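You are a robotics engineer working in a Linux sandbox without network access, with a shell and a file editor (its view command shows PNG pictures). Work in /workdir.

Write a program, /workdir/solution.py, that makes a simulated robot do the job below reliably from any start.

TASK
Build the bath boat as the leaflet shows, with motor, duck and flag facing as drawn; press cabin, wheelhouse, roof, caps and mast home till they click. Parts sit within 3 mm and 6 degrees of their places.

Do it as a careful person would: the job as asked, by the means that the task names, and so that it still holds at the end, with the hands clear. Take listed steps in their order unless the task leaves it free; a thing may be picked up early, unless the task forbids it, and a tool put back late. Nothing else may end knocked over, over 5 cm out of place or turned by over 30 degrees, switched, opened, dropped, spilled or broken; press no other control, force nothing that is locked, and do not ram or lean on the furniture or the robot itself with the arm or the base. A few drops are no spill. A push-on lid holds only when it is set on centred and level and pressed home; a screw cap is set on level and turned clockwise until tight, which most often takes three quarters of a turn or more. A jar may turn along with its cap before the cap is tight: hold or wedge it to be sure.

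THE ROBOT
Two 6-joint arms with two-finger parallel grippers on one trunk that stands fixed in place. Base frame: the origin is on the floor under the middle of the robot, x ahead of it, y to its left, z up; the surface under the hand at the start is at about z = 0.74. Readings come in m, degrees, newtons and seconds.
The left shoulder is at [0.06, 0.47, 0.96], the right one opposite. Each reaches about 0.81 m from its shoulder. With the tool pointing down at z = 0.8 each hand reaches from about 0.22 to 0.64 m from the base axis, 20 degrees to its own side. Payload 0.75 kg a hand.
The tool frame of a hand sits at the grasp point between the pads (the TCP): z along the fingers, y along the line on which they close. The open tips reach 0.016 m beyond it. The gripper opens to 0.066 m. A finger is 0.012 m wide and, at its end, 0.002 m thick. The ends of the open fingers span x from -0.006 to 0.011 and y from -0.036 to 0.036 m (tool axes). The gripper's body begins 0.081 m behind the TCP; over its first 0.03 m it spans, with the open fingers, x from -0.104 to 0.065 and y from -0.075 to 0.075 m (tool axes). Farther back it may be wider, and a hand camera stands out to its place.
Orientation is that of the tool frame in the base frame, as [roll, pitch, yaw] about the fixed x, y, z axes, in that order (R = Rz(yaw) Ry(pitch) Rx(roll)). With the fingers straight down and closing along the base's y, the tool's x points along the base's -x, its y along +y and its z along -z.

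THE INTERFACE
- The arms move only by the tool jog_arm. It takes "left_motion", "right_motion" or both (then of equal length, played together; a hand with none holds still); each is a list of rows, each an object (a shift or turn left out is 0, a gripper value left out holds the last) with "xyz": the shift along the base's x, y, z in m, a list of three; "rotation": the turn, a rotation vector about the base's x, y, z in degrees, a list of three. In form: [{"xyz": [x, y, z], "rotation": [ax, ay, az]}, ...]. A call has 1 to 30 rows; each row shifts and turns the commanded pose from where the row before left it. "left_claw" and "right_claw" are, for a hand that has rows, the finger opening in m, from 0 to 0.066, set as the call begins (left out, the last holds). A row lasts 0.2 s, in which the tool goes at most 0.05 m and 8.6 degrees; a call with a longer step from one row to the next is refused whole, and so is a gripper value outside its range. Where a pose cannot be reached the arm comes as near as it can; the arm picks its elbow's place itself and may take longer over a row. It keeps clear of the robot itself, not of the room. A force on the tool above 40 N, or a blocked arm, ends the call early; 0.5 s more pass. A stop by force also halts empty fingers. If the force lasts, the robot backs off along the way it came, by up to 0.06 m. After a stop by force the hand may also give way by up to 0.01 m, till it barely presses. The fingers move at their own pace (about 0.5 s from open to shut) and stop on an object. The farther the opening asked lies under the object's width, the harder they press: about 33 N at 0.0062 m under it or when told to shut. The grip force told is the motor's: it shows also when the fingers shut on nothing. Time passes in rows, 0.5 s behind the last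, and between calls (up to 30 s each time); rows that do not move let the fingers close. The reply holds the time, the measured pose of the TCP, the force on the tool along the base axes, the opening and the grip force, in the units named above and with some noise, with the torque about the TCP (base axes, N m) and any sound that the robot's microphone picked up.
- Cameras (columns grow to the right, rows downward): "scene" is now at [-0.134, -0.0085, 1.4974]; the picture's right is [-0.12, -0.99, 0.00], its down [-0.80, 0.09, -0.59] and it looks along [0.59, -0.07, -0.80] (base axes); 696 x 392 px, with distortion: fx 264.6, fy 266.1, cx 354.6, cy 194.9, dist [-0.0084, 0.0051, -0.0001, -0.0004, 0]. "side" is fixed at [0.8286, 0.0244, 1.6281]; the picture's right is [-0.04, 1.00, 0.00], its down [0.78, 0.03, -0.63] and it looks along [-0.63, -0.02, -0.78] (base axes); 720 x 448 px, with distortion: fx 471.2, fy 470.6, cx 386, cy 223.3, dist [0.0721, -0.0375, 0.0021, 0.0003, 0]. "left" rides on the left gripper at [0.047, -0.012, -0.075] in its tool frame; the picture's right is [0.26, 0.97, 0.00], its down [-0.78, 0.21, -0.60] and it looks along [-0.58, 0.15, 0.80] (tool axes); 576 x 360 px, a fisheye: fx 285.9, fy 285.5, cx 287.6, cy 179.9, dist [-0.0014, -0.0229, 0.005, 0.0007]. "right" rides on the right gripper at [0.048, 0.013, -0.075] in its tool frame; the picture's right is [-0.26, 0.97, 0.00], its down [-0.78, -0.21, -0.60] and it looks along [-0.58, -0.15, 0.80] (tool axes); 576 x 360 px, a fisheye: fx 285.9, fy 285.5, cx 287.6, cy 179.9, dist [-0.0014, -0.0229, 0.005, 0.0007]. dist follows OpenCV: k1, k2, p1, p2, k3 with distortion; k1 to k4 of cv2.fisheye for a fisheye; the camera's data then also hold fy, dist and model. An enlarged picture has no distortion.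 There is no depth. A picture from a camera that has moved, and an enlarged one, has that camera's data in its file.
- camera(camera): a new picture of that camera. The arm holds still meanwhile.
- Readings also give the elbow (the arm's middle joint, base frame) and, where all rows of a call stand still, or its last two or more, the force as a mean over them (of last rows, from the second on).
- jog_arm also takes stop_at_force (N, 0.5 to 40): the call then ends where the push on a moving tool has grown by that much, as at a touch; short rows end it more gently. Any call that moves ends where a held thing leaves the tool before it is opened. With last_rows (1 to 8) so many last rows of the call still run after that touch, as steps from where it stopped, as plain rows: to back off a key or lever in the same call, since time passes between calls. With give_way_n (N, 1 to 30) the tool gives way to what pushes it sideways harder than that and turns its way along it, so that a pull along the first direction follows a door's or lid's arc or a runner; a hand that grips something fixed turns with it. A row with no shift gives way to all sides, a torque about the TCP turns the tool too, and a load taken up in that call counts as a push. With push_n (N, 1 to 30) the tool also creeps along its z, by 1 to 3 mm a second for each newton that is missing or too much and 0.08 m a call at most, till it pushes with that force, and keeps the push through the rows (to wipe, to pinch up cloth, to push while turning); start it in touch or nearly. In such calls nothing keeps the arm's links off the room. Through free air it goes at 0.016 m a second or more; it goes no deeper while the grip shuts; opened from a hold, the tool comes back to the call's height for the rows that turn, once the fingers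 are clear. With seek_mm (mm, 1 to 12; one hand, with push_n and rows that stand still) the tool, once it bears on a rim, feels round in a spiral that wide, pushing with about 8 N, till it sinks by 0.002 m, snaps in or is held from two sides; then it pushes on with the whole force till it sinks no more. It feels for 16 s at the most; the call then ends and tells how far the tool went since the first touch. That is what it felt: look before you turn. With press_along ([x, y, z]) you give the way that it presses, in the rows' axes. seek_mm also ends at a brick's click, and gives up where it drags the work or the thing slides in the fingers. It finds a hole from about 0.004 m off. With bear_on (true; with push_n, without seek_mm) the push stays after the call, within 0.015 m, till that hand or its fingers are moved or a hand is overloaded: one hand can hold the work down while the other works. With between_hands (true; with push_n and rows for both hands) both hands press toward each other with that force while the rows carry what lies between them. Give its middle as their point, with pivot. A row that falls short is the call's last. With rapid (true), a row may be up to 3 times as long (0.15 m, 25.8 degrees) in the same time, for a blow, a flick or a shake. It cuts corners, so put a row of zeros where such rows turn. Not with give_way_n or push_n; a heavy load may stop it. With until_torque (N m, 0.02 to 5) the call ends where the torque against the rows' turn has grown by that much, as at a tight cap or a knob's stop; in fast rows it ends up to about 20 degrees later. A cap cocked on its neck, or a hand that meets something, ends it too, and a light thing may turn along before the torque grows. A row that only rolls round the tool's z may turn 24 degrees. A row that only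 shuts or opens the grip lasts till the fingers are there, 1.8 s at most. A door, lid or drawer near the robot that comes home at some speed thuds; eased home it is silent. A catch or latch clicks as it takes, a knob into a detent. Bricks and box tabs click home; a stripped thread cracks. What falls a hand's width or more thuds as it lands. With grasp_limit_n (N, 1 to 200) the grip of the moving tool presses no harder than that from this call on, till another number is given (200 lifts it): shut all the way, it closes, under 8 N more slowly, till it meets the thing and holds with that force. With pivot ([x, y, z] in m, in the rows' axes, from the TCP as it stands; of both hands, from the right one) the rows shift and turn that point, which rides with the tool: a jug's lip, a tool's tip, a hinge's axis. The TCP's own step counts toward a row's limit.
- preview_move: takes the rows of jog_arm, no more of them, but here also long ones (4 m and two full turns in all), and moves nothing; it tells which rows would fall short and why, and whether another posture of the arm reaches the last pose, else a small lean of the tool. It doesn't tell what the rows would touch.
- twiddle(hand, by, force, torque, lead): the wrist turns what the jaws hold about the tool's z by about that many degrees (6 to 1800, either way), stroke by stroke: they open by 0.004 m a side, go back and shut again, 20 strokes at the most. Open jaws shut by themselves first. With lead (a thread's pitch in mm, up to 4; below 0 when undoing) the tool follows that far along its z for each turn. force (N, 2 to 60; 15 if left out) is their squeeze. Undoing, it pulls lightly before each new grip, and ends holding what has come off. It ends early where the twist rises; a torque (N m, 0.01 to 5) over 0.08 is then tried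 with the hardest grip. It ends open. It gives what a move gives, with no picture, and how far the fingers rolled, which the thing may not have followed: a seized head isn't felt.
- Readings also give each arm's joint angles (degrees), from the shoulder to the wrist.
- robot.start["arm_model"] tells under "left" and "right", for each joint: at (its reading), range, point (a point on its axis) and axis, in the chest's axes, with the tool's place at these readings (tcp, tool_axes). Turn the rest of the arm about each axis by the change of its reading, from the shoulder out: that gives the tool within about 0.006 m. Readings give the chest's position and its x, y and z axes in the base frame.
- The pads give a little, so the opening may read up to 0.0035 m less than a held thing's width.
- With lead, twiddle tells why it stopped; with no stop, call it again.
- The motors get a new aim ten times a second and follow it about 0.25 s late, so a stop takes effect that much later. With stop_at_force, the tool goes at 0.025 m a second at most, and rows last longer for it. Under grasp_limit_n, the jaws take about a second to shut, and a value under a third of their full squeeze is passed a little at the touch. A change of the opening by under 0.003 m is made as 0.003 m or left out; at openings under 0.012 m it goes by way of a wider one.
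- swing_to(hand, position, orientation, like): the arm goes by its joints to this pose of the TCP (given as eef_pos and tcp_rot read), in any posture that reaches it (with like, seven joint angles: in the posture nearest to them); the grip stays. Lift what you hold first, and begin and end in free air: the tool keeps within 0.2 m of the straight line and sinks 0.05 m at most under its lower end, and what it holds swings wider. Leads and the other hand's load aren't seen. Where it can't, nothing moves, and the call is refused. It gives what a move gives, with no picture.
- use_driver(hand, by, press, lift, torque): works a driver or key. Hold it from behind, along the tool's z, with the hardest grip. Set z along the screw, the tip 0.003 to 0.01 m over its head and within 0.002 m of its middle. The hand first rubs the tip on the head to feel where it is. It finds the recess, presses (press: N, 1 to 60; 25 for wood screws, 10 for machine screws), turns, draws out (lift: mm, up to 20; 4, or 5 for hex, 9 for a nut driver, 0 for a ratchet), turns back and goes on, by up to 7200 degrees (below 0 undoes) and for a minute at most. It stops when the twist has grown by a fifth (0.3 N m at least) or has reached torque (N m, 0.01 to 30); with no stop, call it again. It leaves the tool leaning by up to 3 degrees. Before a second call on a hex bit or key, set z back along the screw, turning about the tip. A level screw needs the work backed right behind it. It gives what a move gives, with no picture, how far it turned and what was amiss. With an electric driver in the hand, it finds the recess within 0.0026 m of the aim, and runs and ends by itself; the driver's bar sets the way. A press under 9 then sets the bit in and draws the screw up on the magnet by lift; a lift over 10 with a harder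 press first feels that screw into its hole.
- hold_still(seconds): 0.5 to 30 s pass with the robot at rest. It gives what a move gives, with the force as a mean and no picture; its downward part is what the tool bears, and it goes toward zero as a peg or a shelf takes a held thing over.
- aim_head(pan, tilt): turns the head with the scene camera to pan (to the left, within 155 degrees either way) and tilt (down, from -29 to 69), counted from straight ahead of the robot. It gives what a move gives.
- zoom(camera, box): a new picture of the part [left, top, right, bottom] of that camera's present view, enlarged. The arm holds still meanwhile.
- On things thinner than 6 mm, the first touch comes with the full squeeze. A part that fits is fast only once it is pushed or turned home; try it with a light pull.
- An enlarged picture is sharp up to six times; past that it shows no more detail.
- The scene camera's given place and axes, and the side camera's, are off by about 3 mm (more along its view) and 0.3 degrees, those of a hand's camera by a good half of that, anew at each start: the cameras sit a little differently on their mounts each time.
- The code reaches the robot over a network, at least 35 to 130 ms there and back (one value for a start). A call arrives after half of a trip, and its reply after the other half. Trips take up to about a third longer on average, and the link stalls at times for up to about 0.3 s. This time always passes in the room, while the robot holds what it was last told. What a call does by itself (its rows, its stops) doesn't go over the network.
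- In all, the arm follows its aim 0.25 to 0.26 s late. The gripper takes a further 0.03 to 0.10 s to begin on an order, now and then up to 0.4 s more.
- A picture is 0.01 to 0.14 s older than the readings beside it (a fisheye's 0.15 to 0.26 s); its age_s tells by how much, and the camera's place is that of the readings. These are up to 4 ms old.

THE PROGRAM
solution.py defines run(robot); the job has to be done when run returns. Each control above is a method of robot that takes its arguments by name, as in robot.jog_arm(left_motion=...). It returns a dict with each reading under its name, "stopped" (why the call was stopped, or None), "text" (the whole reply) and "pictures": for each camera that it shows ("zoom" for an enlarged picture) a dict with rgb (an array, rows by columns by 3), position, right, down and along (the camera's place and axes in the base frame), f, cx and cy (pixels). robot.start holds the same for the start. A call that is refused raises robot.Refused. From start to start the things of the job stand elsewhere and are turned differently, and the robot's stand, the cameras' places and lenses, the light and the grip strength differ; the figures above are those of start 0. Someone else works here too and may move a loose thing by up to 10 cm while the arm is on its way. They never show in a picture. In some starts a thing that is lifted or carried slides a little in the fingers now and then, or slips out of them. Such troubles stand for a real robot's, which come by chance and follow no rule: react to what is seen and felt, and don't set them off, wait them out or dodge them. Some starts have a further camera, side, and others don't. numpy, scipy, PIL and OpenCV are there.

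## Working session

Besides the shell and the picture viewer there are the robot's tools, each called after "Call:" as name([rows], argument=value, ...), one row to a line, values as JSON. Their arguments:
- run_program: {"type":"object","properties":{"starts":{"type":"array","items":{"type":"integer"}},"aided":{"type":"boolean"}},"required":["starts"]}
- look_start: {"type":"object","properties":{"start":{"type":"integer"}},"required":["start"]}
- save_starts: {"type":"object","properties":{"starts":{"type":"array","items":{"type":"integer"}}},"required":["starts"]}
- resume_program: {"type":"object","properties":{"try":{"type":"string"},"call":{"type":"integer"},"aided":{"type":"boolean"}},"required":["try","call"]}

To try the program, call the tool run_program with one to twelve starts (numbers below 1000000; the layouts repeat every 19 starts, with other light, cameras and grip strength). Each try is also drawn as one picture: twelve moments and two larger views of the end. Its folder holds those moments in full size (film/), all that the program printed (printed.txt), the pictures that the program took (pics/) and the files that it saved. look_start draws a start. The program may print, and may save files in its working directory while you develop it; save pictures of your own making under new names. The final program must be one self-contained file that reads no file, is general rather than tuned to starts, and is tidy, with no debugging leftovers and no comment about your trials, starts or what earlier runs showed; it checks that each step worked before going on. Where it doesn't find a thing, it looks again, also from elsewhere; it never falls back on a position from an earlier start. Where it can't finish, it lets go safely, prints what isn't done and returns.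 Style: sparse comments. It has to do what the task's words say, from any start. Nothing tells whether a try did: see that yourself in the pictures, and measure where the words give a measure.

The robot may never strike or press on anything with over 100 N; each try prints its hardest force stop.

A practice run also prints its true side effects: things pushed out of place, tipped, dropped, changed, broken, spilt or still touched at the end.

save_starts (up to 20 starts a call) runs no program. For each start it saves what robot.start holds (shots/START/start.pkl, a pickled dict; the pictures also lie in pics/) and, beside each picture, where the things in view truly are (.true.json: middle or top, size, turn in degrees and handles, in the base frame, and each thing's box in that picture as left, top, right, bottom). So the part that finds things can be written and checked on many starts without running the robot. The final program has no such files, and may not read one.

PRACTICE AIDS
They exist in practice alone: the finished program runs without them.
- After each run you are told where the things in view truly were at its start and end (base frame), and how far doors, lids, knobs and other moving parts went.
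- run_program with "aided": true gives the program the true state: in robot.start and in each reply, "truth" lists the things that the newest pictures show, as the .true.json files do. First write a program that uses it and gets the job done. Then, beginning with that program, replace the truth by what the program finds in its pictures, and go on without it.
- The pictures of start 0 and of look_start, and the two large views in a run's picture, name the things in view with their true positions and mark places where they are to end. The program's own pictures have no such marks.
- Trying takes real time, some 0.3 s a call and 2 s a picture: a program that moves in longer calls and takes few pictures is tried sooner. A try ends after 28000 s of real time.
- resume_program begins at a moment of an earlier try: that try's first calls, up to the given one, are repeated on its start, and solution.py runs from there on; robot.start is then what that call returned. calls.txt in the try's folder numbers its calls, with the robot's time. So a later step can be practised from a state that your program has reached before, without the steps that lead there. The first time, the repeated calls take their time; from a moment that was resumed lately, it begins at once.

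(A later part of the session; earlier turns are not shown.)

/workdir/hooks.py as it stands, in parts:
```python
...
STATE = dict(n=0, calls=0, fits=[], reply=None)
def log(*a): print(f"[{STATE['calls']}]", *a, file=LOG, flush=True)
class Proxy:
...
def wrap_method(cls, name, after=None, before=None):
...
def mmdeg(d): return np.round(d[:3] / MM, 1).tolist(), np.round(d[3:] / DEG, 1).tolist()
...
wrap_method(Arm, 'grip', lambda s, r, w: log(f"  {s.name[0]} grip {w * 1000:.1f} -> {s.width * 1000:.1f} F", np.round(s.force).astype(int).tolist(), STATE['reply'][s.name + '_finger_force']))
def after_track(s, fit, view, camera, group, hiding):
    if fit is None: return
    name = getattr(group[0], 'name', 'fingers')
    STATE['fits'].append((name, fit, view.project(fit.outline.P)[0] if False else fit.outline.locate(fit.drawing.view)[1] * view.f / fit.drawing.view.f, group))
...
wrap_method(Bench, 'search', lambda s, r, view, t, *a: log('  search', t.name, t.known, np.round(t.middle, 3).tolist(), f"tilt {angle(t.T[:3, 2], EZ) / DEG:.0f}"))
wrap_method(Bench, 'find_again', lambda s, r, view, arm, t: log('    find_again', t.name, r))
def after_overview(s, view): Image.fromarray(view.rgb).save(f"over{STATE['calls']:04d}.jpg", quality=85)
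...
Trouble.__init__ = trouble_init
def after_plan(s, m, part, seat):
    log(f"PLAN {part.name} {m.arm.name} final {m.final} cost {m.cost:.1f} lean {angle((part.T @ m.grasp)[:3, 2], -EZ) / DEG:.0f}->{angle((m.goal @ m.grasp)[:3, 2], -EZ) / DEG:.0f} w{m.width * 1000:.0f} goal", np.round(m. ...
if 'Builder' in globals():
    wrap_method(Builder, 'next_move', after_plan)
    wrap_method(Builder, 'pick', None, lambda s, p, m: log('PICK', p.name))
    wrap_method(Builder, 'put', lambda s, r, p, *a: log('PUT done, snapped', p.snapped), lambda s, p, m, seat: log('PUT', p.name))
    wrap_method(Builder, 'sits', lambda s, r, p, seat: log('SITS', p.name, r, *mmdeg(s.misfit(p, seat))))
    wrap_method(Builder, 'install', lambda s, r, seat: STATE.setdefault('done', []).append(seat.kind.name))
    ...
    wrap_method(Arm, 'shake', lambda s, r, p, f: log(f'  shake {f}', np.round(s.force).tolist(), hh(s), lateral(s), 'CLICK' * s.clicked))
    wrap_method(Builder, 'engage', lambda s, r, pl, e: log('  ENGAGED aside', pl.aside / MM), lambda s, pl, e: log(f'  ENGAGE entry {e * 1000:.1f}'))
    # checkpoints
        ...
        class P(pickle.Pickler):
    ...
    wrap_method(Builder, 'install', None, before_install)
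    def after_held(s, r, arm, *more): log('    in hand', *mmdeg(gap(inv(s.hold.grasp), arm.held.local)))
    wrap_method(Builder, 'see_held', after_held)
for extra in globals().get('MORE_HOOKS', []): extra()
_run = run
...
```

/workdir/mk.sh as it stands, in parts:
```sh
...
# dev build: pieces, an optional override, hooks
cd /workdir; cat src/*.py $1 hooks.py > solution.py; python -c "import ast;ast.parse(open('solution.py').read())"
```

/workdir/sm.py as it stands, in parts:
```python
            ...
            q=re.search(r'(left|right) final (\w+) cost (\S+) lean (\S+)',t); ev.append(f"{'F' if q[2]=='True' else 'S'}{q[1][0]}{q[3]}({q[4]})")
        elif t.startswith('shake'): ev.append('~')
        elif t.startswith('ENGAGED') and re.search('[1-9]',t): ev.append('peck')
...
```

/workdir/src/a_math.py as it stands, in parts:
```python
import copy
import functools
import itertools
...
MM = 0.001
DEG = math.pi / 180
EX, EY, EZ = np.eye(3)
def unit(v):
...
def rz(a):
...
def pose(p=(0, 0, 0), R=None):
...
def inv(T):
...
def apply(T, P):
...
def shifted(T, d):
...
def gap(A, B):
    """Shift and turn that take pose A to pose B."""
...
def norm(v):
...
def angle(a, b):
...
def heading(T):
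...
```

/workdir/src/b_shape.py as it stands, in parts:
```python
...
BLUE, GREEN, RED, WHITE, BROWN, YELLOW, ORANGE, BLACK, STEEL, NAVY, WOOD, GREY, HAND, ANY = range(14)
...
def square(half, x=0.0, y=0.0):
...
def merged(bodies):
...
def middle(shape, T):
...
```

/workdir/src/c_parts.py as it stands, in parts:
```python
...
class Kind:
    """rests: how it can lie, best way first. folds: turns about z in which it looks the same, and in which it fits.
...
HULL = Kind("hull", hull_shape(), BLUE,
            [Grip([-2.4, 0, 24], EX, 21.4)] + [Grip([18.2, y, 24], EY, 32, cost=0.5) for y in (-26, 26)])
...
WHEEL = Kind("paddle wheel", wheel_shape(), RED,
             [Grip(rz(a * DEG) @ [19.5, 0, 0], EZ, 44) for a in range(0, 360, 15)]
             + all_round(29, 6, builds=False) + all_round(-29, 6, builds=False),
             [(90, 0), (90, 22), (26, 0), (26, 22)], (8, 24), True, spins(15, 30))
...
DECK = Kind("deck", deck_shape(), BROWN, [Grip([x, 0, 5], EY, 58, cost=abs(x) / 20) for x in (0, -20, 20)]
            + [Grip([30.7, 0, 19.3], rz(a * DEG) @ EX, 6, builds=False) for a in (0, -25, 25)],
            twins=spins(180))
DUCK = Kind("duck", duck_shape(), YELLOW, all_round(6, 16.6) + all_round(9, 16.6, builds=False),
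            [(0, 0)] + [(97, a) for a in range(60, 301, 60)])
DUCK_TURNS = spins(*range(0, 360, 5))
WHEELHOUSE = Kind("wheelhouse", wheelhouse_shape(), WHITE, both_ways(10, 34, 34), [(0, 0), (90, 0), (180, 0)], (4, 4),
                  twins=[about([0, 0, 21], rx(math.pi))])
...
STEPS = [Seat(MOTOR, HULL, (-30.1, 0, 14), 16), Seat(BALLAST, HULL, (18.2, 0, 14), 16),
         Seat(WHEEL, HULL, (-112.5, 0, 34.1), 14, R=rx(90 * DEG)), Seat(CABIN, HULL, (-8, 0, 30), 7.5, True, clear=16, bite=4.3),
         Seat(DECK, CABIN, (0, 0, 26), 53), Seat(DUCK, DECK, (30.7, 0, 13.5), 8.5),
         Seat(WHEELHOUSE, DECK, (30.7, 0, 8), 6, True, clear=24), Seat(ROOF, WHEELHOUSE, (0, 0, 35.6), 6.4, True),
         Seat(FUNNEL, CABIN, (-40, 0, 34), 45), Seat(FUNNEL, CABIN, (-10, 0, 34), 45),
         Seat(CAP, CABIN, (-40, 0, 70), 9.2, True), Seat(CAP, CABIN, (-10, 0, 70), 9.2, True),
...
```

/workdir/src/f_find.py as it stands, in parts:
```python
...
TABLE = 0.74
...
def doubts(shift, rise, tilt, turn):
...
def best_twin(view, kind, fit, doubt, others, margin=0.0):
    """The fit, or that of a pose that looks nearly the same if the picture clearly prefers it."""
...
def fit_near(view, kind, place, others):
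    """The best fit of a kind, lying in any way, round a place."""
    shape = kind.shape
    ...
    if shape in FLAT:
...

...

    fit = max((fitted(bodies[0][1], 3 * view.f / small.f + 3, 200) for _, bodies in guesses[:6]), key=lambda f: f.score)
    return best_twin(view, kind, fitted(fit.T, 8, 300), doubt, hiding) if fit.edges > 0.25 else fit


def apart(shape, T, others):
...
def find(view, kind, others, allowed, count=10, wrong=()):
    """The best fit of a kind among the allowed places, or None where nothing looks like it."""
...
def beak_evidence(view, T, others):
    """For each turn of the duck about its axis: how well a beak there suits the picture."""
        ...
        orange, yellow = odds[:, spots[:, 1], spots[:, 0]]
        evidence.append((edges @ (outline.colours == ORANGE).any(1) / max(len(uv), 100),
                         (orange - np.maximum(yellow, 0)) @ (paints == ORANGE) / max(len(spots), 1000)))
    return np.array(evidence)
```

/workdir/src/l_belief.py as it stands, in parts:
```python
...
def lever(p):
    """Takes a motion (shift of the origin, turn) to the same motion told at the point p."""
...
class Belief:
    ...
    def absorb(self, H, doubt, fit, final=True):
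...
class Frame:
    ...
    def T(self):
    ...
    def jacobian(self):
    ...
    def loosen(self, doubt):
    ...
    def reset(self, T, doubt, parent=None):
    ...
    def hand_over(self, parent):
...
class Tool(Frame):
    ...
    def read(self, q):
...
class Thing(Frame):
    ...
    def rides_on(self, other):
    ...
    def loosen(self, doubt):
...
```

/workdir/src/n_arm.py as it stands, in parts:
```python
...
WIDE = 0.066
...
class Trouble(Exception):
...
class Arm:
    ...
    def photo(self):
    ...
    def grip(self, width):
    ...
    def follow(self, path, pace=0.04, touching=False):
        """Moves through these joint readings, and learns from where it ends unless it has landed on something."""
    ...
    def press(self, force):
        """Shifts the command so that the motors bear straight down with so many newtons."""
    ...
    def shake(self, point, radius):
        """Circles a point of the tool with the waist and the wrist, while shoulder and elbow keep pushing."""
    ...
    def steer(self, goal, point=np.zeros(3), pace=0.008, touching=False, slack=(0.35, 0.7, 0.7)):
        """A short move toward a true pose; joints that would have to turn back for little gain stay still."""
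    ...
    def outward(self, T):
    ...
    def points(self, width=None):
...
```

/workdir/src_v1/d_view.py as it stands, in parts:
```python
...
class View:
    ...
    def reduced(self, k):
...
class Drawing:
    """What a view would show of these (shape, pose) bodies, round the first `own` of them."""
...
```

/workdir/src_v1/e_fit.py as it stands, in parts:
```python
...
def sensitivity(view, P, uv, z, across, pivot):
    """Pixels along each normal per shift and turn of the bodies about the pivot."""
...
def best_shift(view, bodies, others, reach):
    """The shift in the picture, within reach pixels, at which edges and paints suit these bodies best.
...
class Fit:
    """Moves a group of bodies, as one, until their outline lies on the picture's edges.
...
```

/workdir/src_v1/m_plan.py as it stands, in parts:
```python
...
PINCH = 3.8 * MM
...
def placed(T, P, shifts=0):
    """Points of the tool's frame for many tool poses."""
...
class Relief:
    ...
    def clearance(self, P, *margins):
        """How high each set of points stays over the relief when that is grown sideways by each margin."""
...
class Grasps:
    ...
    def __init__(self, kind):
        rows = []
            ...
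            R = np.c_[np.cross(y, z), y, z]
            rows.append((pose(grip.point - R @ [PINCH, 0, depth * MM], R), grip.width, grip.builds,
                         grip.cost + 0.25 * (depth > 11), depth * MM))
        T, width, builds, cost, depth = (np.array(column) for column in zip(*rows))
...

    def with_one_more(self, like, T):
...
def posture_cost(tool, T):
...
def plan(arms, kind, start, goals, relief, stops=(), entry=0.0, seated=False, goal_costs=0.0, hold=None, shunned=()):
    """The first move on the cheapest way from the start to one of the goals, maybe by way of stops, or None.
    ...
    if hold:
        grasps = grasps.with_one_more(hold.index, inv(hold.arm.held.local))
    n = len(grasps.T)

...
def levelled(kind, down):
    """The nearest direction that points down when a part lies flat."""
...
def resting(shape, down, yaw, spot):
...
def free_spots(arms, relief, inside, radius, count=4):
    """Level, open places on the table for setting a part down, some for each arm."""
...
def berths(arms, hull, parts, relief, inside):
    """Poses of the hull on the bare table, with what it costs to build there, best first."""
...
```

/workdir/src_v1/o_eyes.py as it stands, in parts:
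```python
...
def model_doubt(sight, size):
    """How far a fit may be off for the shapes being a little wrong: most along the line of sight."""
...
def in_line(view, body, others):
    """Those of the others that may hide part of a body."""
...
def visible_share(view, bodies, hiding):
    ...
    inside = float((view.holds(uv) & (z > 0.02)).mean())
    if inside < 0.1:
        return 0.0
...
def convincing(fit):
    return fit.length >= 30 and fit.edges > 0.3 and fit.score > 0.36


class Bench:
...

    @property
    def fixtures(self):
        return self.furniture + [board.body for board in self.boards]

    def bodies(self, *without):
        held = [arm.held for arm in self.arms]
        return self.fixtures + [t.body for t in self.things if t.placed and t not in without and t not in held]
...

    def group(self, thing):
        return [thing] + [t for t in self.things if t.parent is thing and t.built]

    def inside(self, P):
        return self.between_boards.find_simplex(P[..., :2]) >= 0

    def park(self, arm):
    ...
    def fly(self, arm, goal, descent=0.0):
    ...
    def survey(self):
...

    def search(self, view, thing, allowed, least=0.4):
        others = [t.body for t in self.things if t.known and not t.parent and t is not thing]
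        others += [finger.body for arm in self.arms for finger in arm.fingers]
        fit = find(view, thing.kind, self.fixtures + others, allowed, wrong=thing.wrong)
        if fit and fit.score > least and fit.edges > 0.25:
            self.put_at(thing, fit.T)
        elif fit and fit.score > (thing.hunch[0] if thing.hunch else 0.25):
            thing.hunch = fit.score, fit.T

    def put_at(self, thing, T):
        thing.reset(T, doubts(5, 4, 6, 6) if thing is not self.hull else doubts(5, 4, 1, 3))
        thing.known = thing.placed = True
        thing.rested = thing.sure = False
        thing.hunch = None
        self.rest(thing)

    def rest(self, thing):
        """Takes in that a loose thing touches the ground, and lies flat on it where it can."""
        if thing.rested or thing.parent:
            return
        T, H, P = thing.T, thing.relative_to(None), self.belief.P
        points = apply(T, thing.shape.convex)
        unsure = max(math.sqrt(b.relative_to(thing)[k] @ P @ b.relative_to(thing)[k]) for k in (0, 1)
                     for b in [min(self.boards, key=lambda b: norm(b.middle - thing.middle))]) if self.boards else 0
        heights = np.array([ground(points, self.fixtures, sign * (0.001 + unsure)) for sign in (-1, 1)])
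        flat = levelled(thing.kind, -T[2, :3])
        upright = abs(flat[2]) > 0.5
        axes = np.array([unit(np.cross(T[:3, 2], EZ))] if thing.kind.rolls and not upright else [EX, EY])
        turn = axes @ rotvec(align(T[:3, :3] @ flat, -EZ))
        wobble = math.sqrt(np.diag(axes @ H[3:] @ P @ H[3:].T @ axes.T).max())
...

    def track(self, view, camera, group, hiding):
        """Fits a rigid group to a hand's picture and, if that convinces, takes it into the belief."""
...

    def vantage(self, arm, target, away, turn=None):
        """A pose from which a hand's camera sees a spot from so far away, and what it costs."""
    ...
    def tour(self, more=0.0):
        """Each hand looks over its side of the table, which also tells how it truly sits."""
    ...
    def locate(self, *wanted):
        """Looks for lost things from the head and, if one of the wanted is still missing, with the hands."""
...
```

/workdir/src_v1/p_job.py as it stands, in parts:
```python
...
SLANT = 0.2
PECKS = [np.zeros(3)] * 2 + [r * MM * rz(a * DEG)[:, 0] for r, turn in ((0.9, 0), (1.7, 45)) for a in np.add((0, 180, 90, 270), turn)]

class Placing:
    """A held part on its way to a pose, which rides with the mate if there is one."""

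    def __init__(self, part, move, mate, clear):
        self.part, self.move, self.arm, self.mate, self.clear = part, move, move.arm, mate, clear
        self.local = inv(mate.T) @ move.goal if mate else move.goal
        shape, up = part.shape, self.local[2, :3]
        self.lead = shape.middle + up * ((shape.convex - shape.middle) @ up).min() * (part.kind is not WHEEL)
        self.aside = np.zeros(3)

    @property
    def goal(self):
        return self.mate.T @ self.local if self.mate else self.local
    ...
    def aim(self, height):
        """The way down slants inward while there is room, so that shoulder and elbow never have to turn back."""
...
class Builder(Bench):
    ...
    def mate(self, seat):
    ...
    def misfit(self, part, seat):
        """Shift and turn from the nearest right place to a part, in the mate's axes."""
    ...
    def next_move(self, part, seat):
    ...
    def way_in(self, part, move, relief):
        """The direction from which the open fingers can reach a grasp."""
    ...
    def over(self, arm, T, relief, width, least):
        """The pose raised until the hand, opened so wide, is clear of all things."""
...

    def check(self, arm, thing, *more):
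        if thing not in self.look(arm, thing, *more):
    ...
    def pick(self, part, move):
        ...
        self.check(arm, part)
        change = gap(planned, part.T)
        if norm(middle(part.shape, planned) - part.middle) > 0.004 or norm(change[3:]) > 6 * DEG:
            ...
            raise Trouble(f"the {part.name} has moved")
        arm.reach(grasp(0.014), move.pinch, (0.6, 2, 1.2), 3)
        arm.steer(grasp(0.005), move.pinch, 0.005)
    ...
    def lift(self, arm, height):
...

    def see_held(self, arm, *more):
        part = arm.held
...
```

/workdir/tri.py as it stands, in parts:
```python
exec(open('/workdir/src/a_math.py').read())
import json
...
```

```bash
cd /workdir; export OMP_NUM_THREADS=1 OPENBLAS_NUM_THREADS=1
python - <<'E'
import re
def sub(f,a,b,n=1):
    s=open(f).read(); assert s.count(a)>=1,(f,a); open(f,'w').write(s.replace(a,b) if n==0 else s.replace(a,b,n))
def between(f,a,b,new):
    s=open(f).read(); i=s.index(a); j=s.index(b,i) if b else len(s); open(f,'w').write(s[:i]+new+s[j:])
sub('src/f_find.py','''        evidence.append((edges @ (outline.colours == ORANGE).any(1) / max(len(uv), 100),
                         (orange - np.maximum(yellow, 0)) @ (paints == ORANGE) / max(len(spots), 1000)))''','''        evidence.append(edges @ (outline.colours == ORANGE).any(1) / max(len(uv), 100)
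                        + (orange - np.maximum(yellow, 0)) @ (paints == ORANGE) / max(len(spots), 1000))''')
sub('src/m_plan.py','''            rows.append((pose(grip.point - R @ [PINCH, 0, depth * MM], R), grip.width, grip.builds,
                         grip.cost + 0.25 * (depth > 11), depth * MM))''','''            beak_hidden = (1 - R[0, 0]) / 2 * (kind is DUCK)
            rows.append((pose(grip.point - R @ [PINCH, 0, depth * MM], R), grip.width, grip.builds,
                         grip.cost + 0.25 * (depth > 11) + 1.5 * beak_hidden, depth * MM))''')
sub('src/m_plan.py','''        grasps = grasps.with_one_more(hold.index, inv(hold.arm.held.local))
''','''        actual = inv(hold.arm.held.local)
        slid = gap(actual, grasps.T[hold.index])[:3]
        grasps = grasps.with_one_more(hold.index, shifted(actual, unit(slid) * min(norm(slid), 0.003)))
''')
f='src/o_eyes.py'
sub(f,'if inside < 0.1:','if inside < 0.03:')
sub(f,'''    return fit.length >= 30 and fit.edges > 0.3 and fit.score > 0.36
''','''    return fit.length >= 30 and fit.edges > 0.3 and (fit.score > 0.36 or fit.edges > 0.35)


def refuted(fit):
    return fit.length >= 30 and fit.edges < (0.24 if fit.paint < -0.8 else 0.15)
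''')
between(f,'    def group(self, thing):','    def inside(','''    def group(self, thing):
        """A thing and all that is built firmly onto it; the deck has play on its posts."""
        firm = [t for t in self.things if t.parent is thing and t.built and t.kind is not DECK]
        return [thing] + [member for t in firm for member in self.group(t)]

''')
between(f,'    def search(self','    def rest(self','''    def search(self, view, thing, allowed, least=0.4):
        others = [t.body for t in self.things if t.known and t is not thing and not t.rides_on(thing)]
        others += [finger.body for arm in self.arms for finger in arm.fingers]
        kind, load = thing.kind, [t for t in self.things if t.rides_on(thing)]
        if load:
            kind = Kind(kind.name, merged([(t.shape, inv(thing.T) @ t.T) for t in [thing, *load]]), kind.paint, kind.grips)
        fit = find(view, kind, self.fixtures + others, allowed, wrong=thing.wrong)
        if fit and fit.score > least and fit.edges > 0.25:
            self.put_at(thing, fit.T)
        elif fit and fit.score > (thing.hunch[0] if thing.hunch else 0.25):
            thing.hunch = fit.score, fit.T

    def put_at(self, thing, T):
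        if thing is self.hull:
            thing.reset(pose([*T[:2, 3], TABLE], rz(heading(T))), doubts(5, 3, 0.5, 3))
        else:
            thing.reset(T, doubts(5, 4, 6, 6))
        thing.known = thing.placed = True
        thing.rested = thing.sure = False
        thing.hunch, thing.facing = None, 0.0
        self.rest(thing)

    def lose(self, thing):
        if not thing.sure:
            thing.wrong.append(thing.middle)
        thing.hand_over(None)
        thing.known = False

''')
between(f,'    def track(self','    def vantage(','''    def track(self, view, camera, group, hiding, beat=0.0):
        """Fits a rigid group to a hand's picture and, if that convinces, takes it into the belief."""
        rough = None
        while True:
            view.T, bodies = camera.T, [t.body for t in group]
            others = in_line(view, bodies[0], [t.body for t in hiding])
            centre = middle(*bodies[0])
            H = lever(centre) @ (group[0].jacobian() - camera.jacobian())
            doubt = H @ self.belief.P @ H.T + model_doubt(centre - view.T[:3, 3], bodies[0][0].radius)
            outline = Drawing(view, bodies + others, len(bodies), 60).outline(60)
            if len(outline.P) < 12:
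                return rough
            J = sensitivity(view, *outline.locate(view), centre)
            reach, guess = 6 if rough else 2.5 * math.sqrt(np.percentile(((J @ doubt) * J).sum(1), 80)), None
            if reach > 16:
                small = view.reduced(min(reach / 16, 8))
                guess = best_shift(small, bodies, others, 18)[1][0][1]
                reach = min(reach, 4 * view.f / small.f + 6)
            fit = Fit(view, bodies, doubt, others, max(reach, 6), guess)
            fit.taken = convincing(fit) and fit.edges > beat and fit.change @ fit.prior @ fit.change < 60
            if not fit.taken:
                return rough or fit
            final = rough or (guess is None and norm(fit.change[:3]) < 2 * MM and norm(fit.change[3:]) < 2 * DEG)
            self.belief.absorb(H, doubt, fit, final)
            if final:
                return fit
            rough = fit

    def hiding(self, arm, group):
        elsewhere = [other.held for other in self.arms if other is not arm]
        return arm.fingers + [t for t in self.things if t.known and t not in group + elsewhere]

    def look(self, arm, *focus):
        """Takes a picture with a hand's camera and follows up the things in it. Returns those that were recognised."""
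        self.view = view = arm.photo()
        eye, seen = view.T[:3, 3], []
        if not arm.held and arm.width > 0.06 and self.caution:
            self.track(view, arm.camera, arm.fingers, [])
        near = [t for t in self.things if t.known and norm(t.middle - eye) < 0.3 + t.shape.radius
                and (t in focus or not t.parent or (t.kind is DECK and t.built))]
        for thing in sorted(near, key=lambda t: (t.parent is not None, t in focus and t is not self.hull,
                                                 -t.shape.radius / norm(t.middle - eye))):
            if thing.known and self.follow_up(view, arm, thing, thing in focus):
                seen.append(thing)
                self.rest(thing)
        for board in self.boards if seen and self.caution else ():
            if norm(board.middle - eye) < 0.35:
                self.track(view, arm.camera, [board], self.hiding(arm, []))
        for thing in seen:
            self.rest(thing)
        return seen

    def follow_up(self, view, arm, thing, wanted):
        """Brings a thing's pose up to date; one that is plainly not there counts as lost."""
        view.T, group = arm.camera.T, self.group(thing)
        hiding = self.hiding(arm, group)
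        share = visible_share(view, [t.body for t in group], in_line(view, thing.body, [t.body for t in hiding]))
        fit = share > (0.04 if wanted or thing is self.hull else 0.5) and self.track(view, arm.camera, group, hiding)
        if not fit:
            return False
        plain = share > (0.25 if wanted or thing is self.hull else 0.75)
        if not fit.taken and (wanted or (plain and (refuted(fit) or convincing(fit)))):
            fit = self.find_again(view, arm, thing, fit) or fit
        if not fit.taken:
            if plain and refuted(fit) and not thing.built and thing is not arm.held:
                self.lose(thing)
        elif share > 0.7 and not thing.built and thing.kind is DUCK:
            self.check_facing(view, arm, thing, fit)
        elif share > 0.7 and not thing.built and (wanted or not thing.sure):
            self.check_twins(view, arm, thing, fit)
        return fit.taken

    def find_again(self, view, arm, thing, first):
        """Looks more widely round the place where a thing was expected."""
        group = self.group(thing)
        hiding, beat = self.hiding(arm, group), 0.0 if convincing(first) else first.edges + 0.08
        if thing is arm.held:
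            strays = [np.diag(np.square([4 * MM, MM, 4 * MM, 4 * DEG, 14 * DEG, 4 * DEG]))]
        elif thing is self.hull:
            strays = [doubts(6, 0.3, 0.3, 3), doubts(20, 0.3, 0.3, 10)]
        else:
            strays = [doubts(1.5, 0.5, 0.5, 3) if thing.built else doubts(4, 3, 5, 8)]
        for doubt in strays:
            before = self.belief.P.copy()
            thing.loosen(doubt)
            fit = self.track(view, arm.camera, group, hiding, beat)
            if fit and fit.taken:
                thing.rested = False
                return fit
            self.belief.P = before
        if thing not in (self.hull, arm.held) and not thing.built:
            view.T = arm.camera.T
            fit = fit_near(view, thing.kind, thing.middle, self.fixtures + [t.body for t in hiding])
            if fit.edges > max(0.4, beat) and fit.score > 0.5 and apart(thing.shape, fit.T, [t.body for t in hiding]):
                self.put_at(thing, fit.T)
                return self.track(view, arm.camera, group, hiding)

    def turn_to(self, view, arm, thing, T):
        thing.local, thing.rested = thing.local @ inv(thing.T) @ T, False
        thing.loosen(doubts(1.5, 1.5, 4, 8))
        self.track(view, arm.camera, [thing], self.hiding(arm, [thing]))

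    def check_twins(self, view, arm, thing, fit):
        view.T = arm.camera.T
        fit = Fit(view, [thing.body], doubts(1.5, 1.5, 4, 12), fit.others, 6)
        best = best_twin(view, thing.kind, fit, doubts(1.5, 1.5, 4, 12), fit.others, 0.06 if thing.sure else 0.02)
        if best is not fit:
            self.turn_to(view, arm, thing, best.T)
        thing.sure = thing.sure or norm(thing.middle - view.T[:3, 3]) < 0.2

    def check_facing(self, view, arm, duck, fit):
        """The beak is small and often hidden, so what the pictures say of it is added up."""
        view.T = arm.camera.T
        duck.facing = 0.9 * duck.facing + beak_evidence(view, duck.T, fit.others)
        best = duck.facing.argmax()
        if duck.facing[best] > duck.facing[[-1, 0, 1]].max() + 0.02:
            duck.facing = np.roll(duck.facing, -best)
            self.turn_to(view, arm, duck, duck.T @ DUCK_TURNS[best])
        duck.sure = duck.sure or norm(duck.middle - view.T[:3, 3]) < 0.2

''')
f='src/p_job.py'
between(f,'class Placing:','    @property','''class Placing:
    """A held part on its way to a pose on the table or, riding with the mate, to a seat."""

    def __init__(self, part, move, seat=None, mate=None):
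        self.part, self.move, self.arm, self.seat, self.mate = part, move, move.arm, seat, mate
        self.entry, self.clear = (seat.entry, seat.clear) if seat else (0.0, 0.0)
        self.local = inv(mate.T) @ move.goal if mate else move.goal
        shape, up = part.shape, self.local[2, :3]
        self.lead = shape.middle + up * ((shape.convex - shape.middle) @ up).min() * (part.kind is not WHEEL)
        self.aside = np.zeros(3)

''')
sub(f,'''    @property
    def point(self):''','''    @property
    def tilt(self):
        return angle(self.part.T[2, :3], self.goal[2, :3])

    @property
    def point(self):''')
between(f,'    def check(self','        change = gap(planned','''    def check(self, arm, thing):
        """Looks at a thing; one that was never recognised from close by is searched for once more."""
        seen = thing in self.look(arm, thing)
        if not (seen or thing.sure or thing.parent or thing.wrong):
            self.lose(thing)
        if not thing.known:
            raise Trouble(f"the {thing.name} is not where it was")

    def pick(self, part, move):
        """Takes hold of a part, unless it turns out to lie otherwise than planned for."""
        arm, planned = move.arm, part.T
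        way = self.way_in(part, move, self.relief(part))

        def grasp(back):
            return shifted(part.T @ move.grasp, way * back + 0.5 * SLANT * back * arm.outward(part.T))

        def as_planned():
            self.check(arm, part)
            return norm(middle(part.shape, planned) - part.middle) < 0.005 and norm(gap(planned, part.T)[3:]) < 8 * DEG

        self.fly(arm, self.over(arm, grasp(0.035), self.relief(), WIDE, 0.005), 0.015)
        if arm.width < WIDE - 0.002:
            arm.grip(WIDE)
        if not as_planned():
            return False
''')
between(f,'        change = gap(planned','        arm.reach(grasp(0.014)','''        planned = part.T
        arm.steer(grasp(0.032), move.pinch)
        arm.grip(move.opening)
        arm.steer(grasp(0.022), move.pinch)
        if not as_planned():
            return False
''')
between(f,'    def see_held(',None,'''    def inspect(self, arm, part, mate=None):
        """Looks at a part and at all that bears its mate."""
        bearers = [t for t in self.things if mate and (t is mate or (t.kind in (HULL, DECK) and mate.rides_on(t)))]
        self.look(arm, part, *bearers)
        if mate and not self.hull.known:
            raise Trouble("the boat has moved")

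    def watch(self, placing):
        part, move = placing.part, placing.move
        part.loosen(doubts(0.4, 0.4, 1, 1))
        self.inspect(move.arm, part, placing.mate)
        slid = gap(move.grasp, inv(part.local))
        if norm(apply(part.local @ move.grasp, move.pinch) - move.pinch) > 0.005 or norm(slid[3:]) > 10 * DEG:
            raise Trouble(f"the {part.name} has slid in the fingers")

    def approach(self, placing):
        arm, entry = placing.arm, placing.entry
        self.fly(arm, placing.aim(entry + 0.03)[0], 0.015)
        for stages in ((), (0.021, 0.014), (0.009, 0.005)) if placing.seat else ((), (0.02, 0.012)):
            for above in stages:
                arm.steer(*placing.aim(entry + above))
            self.watch(placing)
            if norm(placing.goal[:3, 3] - placing.move.goal[:3, 3]) > 0.012:
                raise Trouble("the boat has shifted")

    def set_down(self, part, move):
        placing = Placing(part, move)
        self.approach(placing)
        self.lower(placing, 0.0008)
        self.release(placing)

    def insert(self, part, move, seat):
        """Brings the held part into its seat and, unless it is to be taken out again, pushes it home."""
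        arm, placing = move.arm, Placing(part, move, seat, self.mate(seat))
        arm.clicked, clicks = False, seat.clicks and move.final
        if norm(placing.offset) > 0.005:
            self.approach(placing)
            self.engage(placing)
            self.lower(placing, 0.0008 if move.final else 0.003)
            self.dragged(placing)
        if move.final and (clicks or placing.height > 0.0018) and not arm.clicked:
            part.loosen(doubts(0.5, 0.5, 2, 1))
            self.watch(placing)
            if norm(placing.offset[:2]) > 0.0025 or placing.tilt > 4 * DEG:
                self.withdraw(placing, "is not square in its seat")
            self.push_home(placing, clicks)
        if placing.height > (0.003 if clicks else 0.006) and not arm.clicked:
            self.withdraw(placing, "does not go in")
        self.release(placing)
        part.snapped = arm.clicked

    def withdraw(self, placing, why):
        self.shunned.append(placing.move)
        self.lift(placing.arm, max(0.01, placing.entry + 0.015 - placing.height))
        self.hull.loosen(doubts(2, 0, 0, 1))
        raise Trouble(f"the {placing.part.name} {why}")

    def engage(self, placing):
        """Dips the part into its seat; where it lands on the rim, it shakes it, then tries again a little aside."""
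        arm, entry, caught = placing.arm, placing.entry, placing.seat.caught

        def engaged():
            return placing.height < caught or arm.clicked

        for placing.aside in PECKS:
            arm.steer(*placing.aim(entry + 0.0025))
            arm.reach(*placing.aim(entry + 0.0015), tries=3)
            arm.steer(*placing.aim(caught - 0.0017), 0.0025, True)
            for radius in (0.0015, 0.003):
                if not engaged():
                    self.sink(placing, caught - 0.0022)
                if not engaged():
                    arm.shake(placing.point, radius)
            if engaged():
                return
            arm.steer(*placing.aim(entry + 0.012), 0.004)
            arm.steer(*placing.aim(entry + 0.006))
            self.jostled(placing.mate, 0.7)
            placing.part.loosen(doubts(0.3, 0.3, 2, 0.5))
            self.watch(placing)
        self.withdraw(placing, "does not find its seat")

    def sink(self, placing, height):
        placing.arm.steer(*placing.aim(height), 0.004, True, (0.7, 0.4, 0.8))

    def lower(self, placing, enough):
        """Goes down step by step until the part is low enough or sinks no more."""
        arm, stalls = placing.arm, 0
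        while placing.height > enough and not (placing.seat and arm.clicked):
            before = placing.height
            self.sink(placing, before - 0.012 if before > 0.016 else 0.003 if before > 0.006 else enough - 0.0008)
            if before - placing.height < 0.001:
                stalls += 1
                if placing.height < 0.003 or stalls == (3 if placing.seat else 2):
                    return
                if placing.seat:
                    arm.shake(placing.point, 0.002)

    def jostled(self, mate, mm):
        self.hull.loosen(doubts(mm, 0, 0, 0.6 * mm))
        for deck in self.things:
            if deck.kind is DECK and deck.built:
                deck.loosen(doubts(0.5, 0, 0, 1.5 if mate.kind in (DECK, WHEELHOUSE) else 0.7))

    def dragged(self, placing):
        """The boat is light, so it follows a part that is in its seat."""
        offset = placing.offset * [1, 1, 0]
        self.hull.local = shifted(self.hull.local, offset)
        self.jostled(placing.mate, 1 + 0.6 * norm(offset) / MM)
        placing.aside = np.zeros(3)

    def push_home(self, placing, clicks):
        """Pushes harder step by step until the part has clicked or, if it has no click, is down."""
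        arm = placing.arm
        for force in (10, 16, 21, 26, 30, 32, 34, 34) if clicks else (8, 12, 16, 20, 24):
            if arm.clicked or (placing.height < 0.001 and not clicks):
                break
            arm.press(force)
        arm.press(3)
        self.dragged(placing)

    def release(self, placing):
        arm, part, move = placing.arm, placing.part, placing.move
        arm.grip(move.opening)
        arm.held = self.hold = None
        if placing.seat:
            spin = heading(inv(placing.goal) @ part.T) * part.kind.rolls
            rise = max(0.5, 0.7 * placing.height / MM)
            part.reset(placing.goal @ pose(R=rz(spin)), doubts(0.6, rise, 1 + rise, 2.5), placing.mate)
        else:
            part.hand_over(None)
            part.loosen(doubts(1.5, 1 + abs(placing.height) / MM, 5, 3))
            self.rest(part)
        move.grasp = inv(part.T) @ arm.tool.T
        way = self.way_in(part, move, self.relief(part))
        start = arm.tool.T
        arm.steer(shifted(start, way * 0.008), move.pinch, 0.004, slack=(0.5, 1.5, 1.5))
        arm.steer(shifted(start, way * 0.03), move.pinch, slack=(0.5, 1.5, 1.5))
        clear = self.over(arm, arm.tool.T, self.relief(), WIDE, 0.0)
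        if clear[2, 3] > arm.tool.T[2, 3] + 0.006:
            arm.steer(clear, pace=0.015, slack=(1, 1.5, 1.5))
        arm.grip(WIDE)
        self.inspect(arm, part, placing.mate)

    def let_go(self):
        """Sets the held part down on a free spot, much as it hangs in the hand."""
        move = copy.copy(self.hold)
        arm, part = move.arm, move.arm.held
        down = -part.T[2, :3]
        if angle(levelled(part.kind, down), down) < 20 * DEG:
            down = levelled(part.kind, down)
        relief = self.relief()
        spots = free_spots([arm], relief, self.inside, min(part.shape.radius, 0.05))
        goals = np.array([resting(part.shape, down, a * DEG, spot) for spot in spots for a in range(0, 360, 30)] + [part.T])
        hands = goals @ inv(part.local)
        short = np.maximum(0.002 - relief.clearance(placed(hands, arm.points(move.opening)), 3)[0], 0)
        best = (posture_cost(arm.tool, hands) + 400 * short + np.arange(len(goals)) // (len(goals) - 1 or 1) * 99).argmin()
        move.goal, move.grasp = shifted(goals[best], max(0.0, short[best] - 0.002) * EZ), inv(part.local)
        self.set_down(part, move)

    def recover(self):
        """After trouble: a stopped hand goes up a little, and a part that has left the fingers counts as lost."""
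        for arm in self.arms:
            with contextlib.suppress(Trouble):
                if arm.stopped and not arm.parked:
                    arm.follow([arm.tool.q])
                    self.lift(arm, 0.02)
            if arm.held:
                with contextlib.suppress(Trouble):
                    arm.grip(0)
                if arm.width < max(self.hold.width - 0.006, 0.0012):
                    self.lose(arm.held)
                    arm.held.placed = False
                    arm.held = self.hold = None

    def berth(self):
        """Brings the hull to where both arms can work on it."""
        for _ in range(6):
            try:
                self.locate(self.hull)
                relief = self.relief(self.hull)
                parts = [(t.kind, t.T if t.placed else self.hull.T) for t in self.things]
                poses, costs, stay = berths(self.arms, self.hull.T, parts, relief, self.inside)
                if stay[0] and not self.hold:
                    return
                move = plan(self.arms, HULL, self.hull.T, poses[~stay], relief, (), 0.0, False, costs[~stay], self.hold, self.shunned)
                if not move:
                    return self.let_go() if self.hold else None
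                if self.hold or self.pick(self.hull, move):
                    self.lift(move.arm, 0.02)
                    return self.set_down(self.hull, move)
            except Trouble:
                self.recover()

    def sits(self, part, seat):
        off = self.misfit(part, seat)
        return part.parent is self.mate(seat) and norm(off[:2]) < 0.0025 and abs(off[2]) < 0.0025 and norm(off[3:]) < 4.5 * DEG

    def advance(self, part, seat):
        """One move of a part toward its seat. Tells whether it was the one that should bring it home."""
        self.locate(part, self.hull)
        move = self.next_move(part, seat)
        if not move and self.hold:
            self.let_go()
            return False
        if not move:
            raise Trouble(f"no way to take the {part.name} to its place")
        if not self.hold:
            seated, only_press = part.parent is not None, move.final and self.sits(part, seat)
            if not self.pick(part, move):
                return False
            if not only_press:
                self.lift(move.arm, seat.entry + 0.012 if seated else 0.02)
        if norm((self.mate(seat).T @ seat.local)[:3, 3] - move.goal[:3, 3]) < 0.04:
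            self.insert(part, move, seat)
        else:
            self.set_down(part, move)
        return move.final

    def install(self, seat):
        self.shunned, presses, reason = [], 0, "it does not sit right"
        for _ in range(10):
            part = min((t for t in self.things if t.kind is seat.kind and not t.built),
                       key=lambda t: (not t.parent, not t.known, norm(t.middle - self.hull.middle)))
            try:
                if self.advance(part, seat) and self.sits(part, seat):
                    presses += 1
                    if part.snapped or not seat.clicks or (presses > 1 and self.misfit(part, seat)[2] < 0.0008):
                        part.built = True
                        return
                    reason = "it does not click"
            except Trouble as trouble:
                reason = str(trouble)
                self.recover()
        raise Trouble(f"the {seat.kind.name} is not in place ({reason})")

    def build(self):
        self.survey()
        self.tour()
        self.caution = 0
        self.berth()
        for seat in STEPS:
            self.install(seat)

    def finish(self):
        """Leaves both hands empty and clear."""
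        for _ in range(3):
            try:
                if self.hold:
                    self.let_go()
                for arm in self.arms:
                    self.park(arm)
                return
            except Trouble:
                self.recover()


def run(robot):
    builder = Builder(robot)
    try:
        builder.build()
    except Trouble as trouble:
        left = [thing.name for thing in builder.things[1:] if not thing.built]
        print(f"The boat is not finished: {trouble}. Not fitted: {', '.join(left)}.")
    builder.finish()
''')
sub(f,'''                return best
        raise Trouble(f"no way to take the {part.name} to its place")
''','''                break
        return best
''')
sub('src/a_math.py','import copy\n','import contextlib\nimport copy\n')
# hooks
f='hooks.py'
sub(f,"def after_track(s, fit, view, camera, group, hiding):","def after_track(s, fit, view, camera, group, hiding, beat=0):")
sub(f,"lambda s, r, view, arm, t: log('    find_again', t.name, r))","lambda s, r, view, arm, t, first: log('    find_again', t.name, bool(r and r.taken)))\nwrap_method(Bench, 'lose', None, lambda s, t: log('LOSE', t.name))\nwrap_method(Bench, 'turn_to', None, lambda s, v, a, t, T: log('    turn_to', t.name, *mmdeg(gap(t.T, T))))")
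sub(f,"def after_plan(s, m, part, seat):\n","def after_plan(s, m, part, seat):\n    if not m: return log('NOPLAN', part.name)\n")
sub(f,"""    wrap_method(Builder, 'put', lambda s, r, p, *a: log('PUT done, snapped', p.snapped), lambda s, p, m, seat: log('PUT', p.name))
""","""    wrap_method(Builder, 'insert', lambda s, r, p, *a: log('PUT done, snapped', p.snapped), lambda s, p, m, seat: log('PUT', p.name))
    wrap_method(Builder, 'set_down', None, lambda s, p, m: log('SETDOWN', p.name))
    wrap_method(Builder, 'let_go', None, lambda s: log('LETGO'))
    wrap_method(Builder, 'dragged', None, lambda s, pl: log('  DRAG', np.round(pl.offset / MM, 1).tolist()))
""")
sub(f,"lambda s, r, pl, e: log('  ENGAGED aside', pl.aside / MM), lambda s, pl, e: log(f'  ENGAGE entry {e * 1000:.1f}'))","lambda s, r, pl: log('  ENGAGED aside', pl.aside / MM), lambda s, pl: log(f'  ENGAGE entry {pl.entry * 1000:.1f}'))")
sub(f,"""    def after_held(s, r, arm, *more): log('    in hand', *mmdeg(gap(inv(s.hold.grasp), arm.held.local)))
    wrap_method(Builder, 'see_held', after_held)
""","""    def after_held(s, r, arm, part, mate=None):
        if arm.held and STATE.get('placing'): log('    in hand', *mmdeg(gap(inv(s.hold.grasp), arm.held.local)), 'offset', np.round(STATE['placing'].offset / MM, 1).tolist(), f"tilt {STATE['placing'].tilt / DEG:.1f}")
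    wrap_method(Builder, 'inspect', after_held)
""")
sub('sm.py',"        elif t.startswith('shake')","        elif t.startswith(('LOSE','LETGO','NOPLAN')): ev.append(f'{n}{t}')\n        elif t.startswith('shake')")
E
python -m pyflakes --version 2>/dev/null; ./mk.sh exp/all.py && cat plan1.py
```

```text
from dev import *
class FA:
    def __init__(s,h,st,B):
        s.name=h;s.side=1 if h=='left' else -1;s.kin=Kinematics(st['arm_model'][h],st['chest position']);s.tool=Tool(B,s.kin)
NK={k.name:k for k in KINDS.values()};NK.update({'leaflet':LEAFLET,'cable tray':TRAY})
def snap(kind,T,bodies):
    down=-T[2,:3];best=min([d for d in np.vstack([np.eye(3),-np.eye(3)])]+([unit(down*[1,1,0])] if kind.rolls else []),key=lambda d:angle(d,down))
    if angle(best,down)<10*DEG and kind not in(MAST,): T=T@about(kind.shape.middle/MM,align(best,down))
    P=apply(T,kind.shape.convex);return shifted(T,EZ*(ground(P,bodies,-.003)-P[:,2]).max())
def load(s):
    res=pickle.load(open(f'/tmp/d{s}.pkl','rb'))
    things=[[BOARDS[k-1] if k in(1,2) else NK[r[0]],r[1]] for k,r in enumerate(res)]
    for t in things:
        t[1]=snap(t[0],t[1],[(k.shape,T) for k,T in things[1:3]+things[4:6]] if t[0].grips else [])
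    return things
WHY=[]
def why(arms,kind,T0,R,tag):
    G=grasps_of(kind);T=T0@G.T;ok=(T[:,2,2]<-np.cos(62*DEG))&(np.abs(T[:,2,1])<np.sin(28*DEG))
    T,w,pl=T[ok],G.width[ok],G.play[ok];txt=''
    wide=(w/2+pl)[:,None,None]
    a=R.clearance(np.concatenate([placed(T,TIPS[0],TIPS[1]*x) for x in(wide,w[:,None,None]/2)],1),2)[0]>.0008
    b=R.clearance(placed(T,SHANKS[0],SHANKS[1]*wide),4)[0]>.001
    c=R.clearance(placed(T,housing_points(1)),10)[0]>.002
    p=[np.isfinite(posture_cost(arm.tool,T)) for arm in arms]
    txt=f'n{len(T)} t{a.sum()} s{b.sum()} h{c.sum()} all{(a&b&c).sum()} ik{[int(x.sum()) for x in p]} {[int((x&a&b&c).sum()) for x in p]}'
    H=Relief(R.bodies+[(kind.shape,T0)]).maps[0];m=middle(kind.shape,T0);x,y=((m[:2]-R.CORNER)/MM).astype(int)
    im=cv2.applyColorMap(np.clip((H[max(0,y-200):y+200,max(0,x-200):x+200]-TABLE)*3000,0,255).astype(np.uint8),cv2.COLORMAP_TURBO)[...,::-1]
    im=cv2.resize(np.ascontiguousarray(im.transpose(1,0,2)[::-1,::-1]),(400,400))
    im=label(im,f'{tag} {np.round(m[:2],2)}');cv2.putText(im,txt,(3,390),0,0.42,(255,255,255),1);WHY.append(im);Image.fromarray(im).save(f'/tmp/why_{tag.replace(" ","_")}.png')
if __name__=='__main__':
  st=pickle.load(open('shots/0/start.pkl','rb'));B=Belief();arms=[FA(h,st,B) for h in('left','right')]
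  t0=time.time()
  for k in NK.values():
    if k.grips: grasps_of(k)
  0 and print([(k.name,len(grasps_of(k).T)) for k in NK.values() if k.grips],round(time.time()-t0,1))
  for s in map(int,sys.argv[1:]):
    things=load(s);t0=time.time()
    corners=np.vstack([apply(T,k.shape.convex)[:,:2] for k,T in things[1:3]]);D=Delaunay(corners)
    inside=lambda P:D.find_simplex(P[...,:2])>=0
    rel=lambda t:Relief([(STAND,np.eye(4))]+[(k.shape,T) for k,T in (u for u in things if u is not t)])
    hull=things[0];R=rel(hull)
    P,c,stay=berths(arms,hull[1],things,R,inside)
    out=[]
    if stay[0]: out.append(f'stay {c[0]:.1f}')
    else:
        m=plan(arms,HULL,hull[1],P[~stay],R,goal_costs=c[~stay])
        if m is None: out.append('HULL FAILS');why(arms,HULL,hull[1],R,f'{s} hull')
        else: out.append(f'{m.arm.name[0]} {np.round(m.goal[:2,3],3)} {heading(m.goal)/DEG:.0f} c{m.cost:.1f}/{c[0]:.1f}');hull[1]=m.goal
    built=[]
    for seat in STEPS:
        goal=hull[1]@on_hull(seat);kind=seat.kind
        t=[u for u in things if u[0] is kind and not any(u is b for b in built)][0];R=rel(t);txt=kind.name[:6]
        for _ in range(4):
            goals=[goal@F for F in kind.fits]
            m=plan(arms,kind,t[1],goals,R,entry=seat.entry,seated=True)
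            if m is None or m.cost>EXTRA_MOVE+.5:
                downs=[] if kind is MAST else [kind.rests[0]];now=levelled(kind,-t[1][2,:3])
                if abs(now[2])<.5: downs.append(now)
                stops=[resting(kind.shape,d,a*DEG,p) for p in free_spots(arms,R,inside,min(kind.shape.radius,.05)) for a in range(0,360,30) for d in downs]
                if kind is MAST: stops+=[goal@pose(R=rz(a*DEG)) for a in range(15,360,15)]
                m=plan(arms,kind,t[1],goals,R,stops,seat.entry,True)
            if m is None: txt+=' FAILS';why(arms,kind,t[1],R,f'{s} {kind.name}');break
            txt+=f' {m.arm.name[0]}{m.cost:.1f}({angle((t[1]@m.grasp)[:3,2],-EZ)/DEG:.0f},{angle((m.goal@m.grasp)[:3,2],-EZ)/DEG:.0f})';t[1]=m.goal
            if m.final: break
        t[1]=goal;built.append(t);out.append(txt)
    print(s,f'{time.time()-t0:.0f}s',' | '.join(o for i,o in enumerate(out) if i==0 or 'FAIL' in o or float(o.split('(')[0].split()[-1][1:])>8),flush=True)
```

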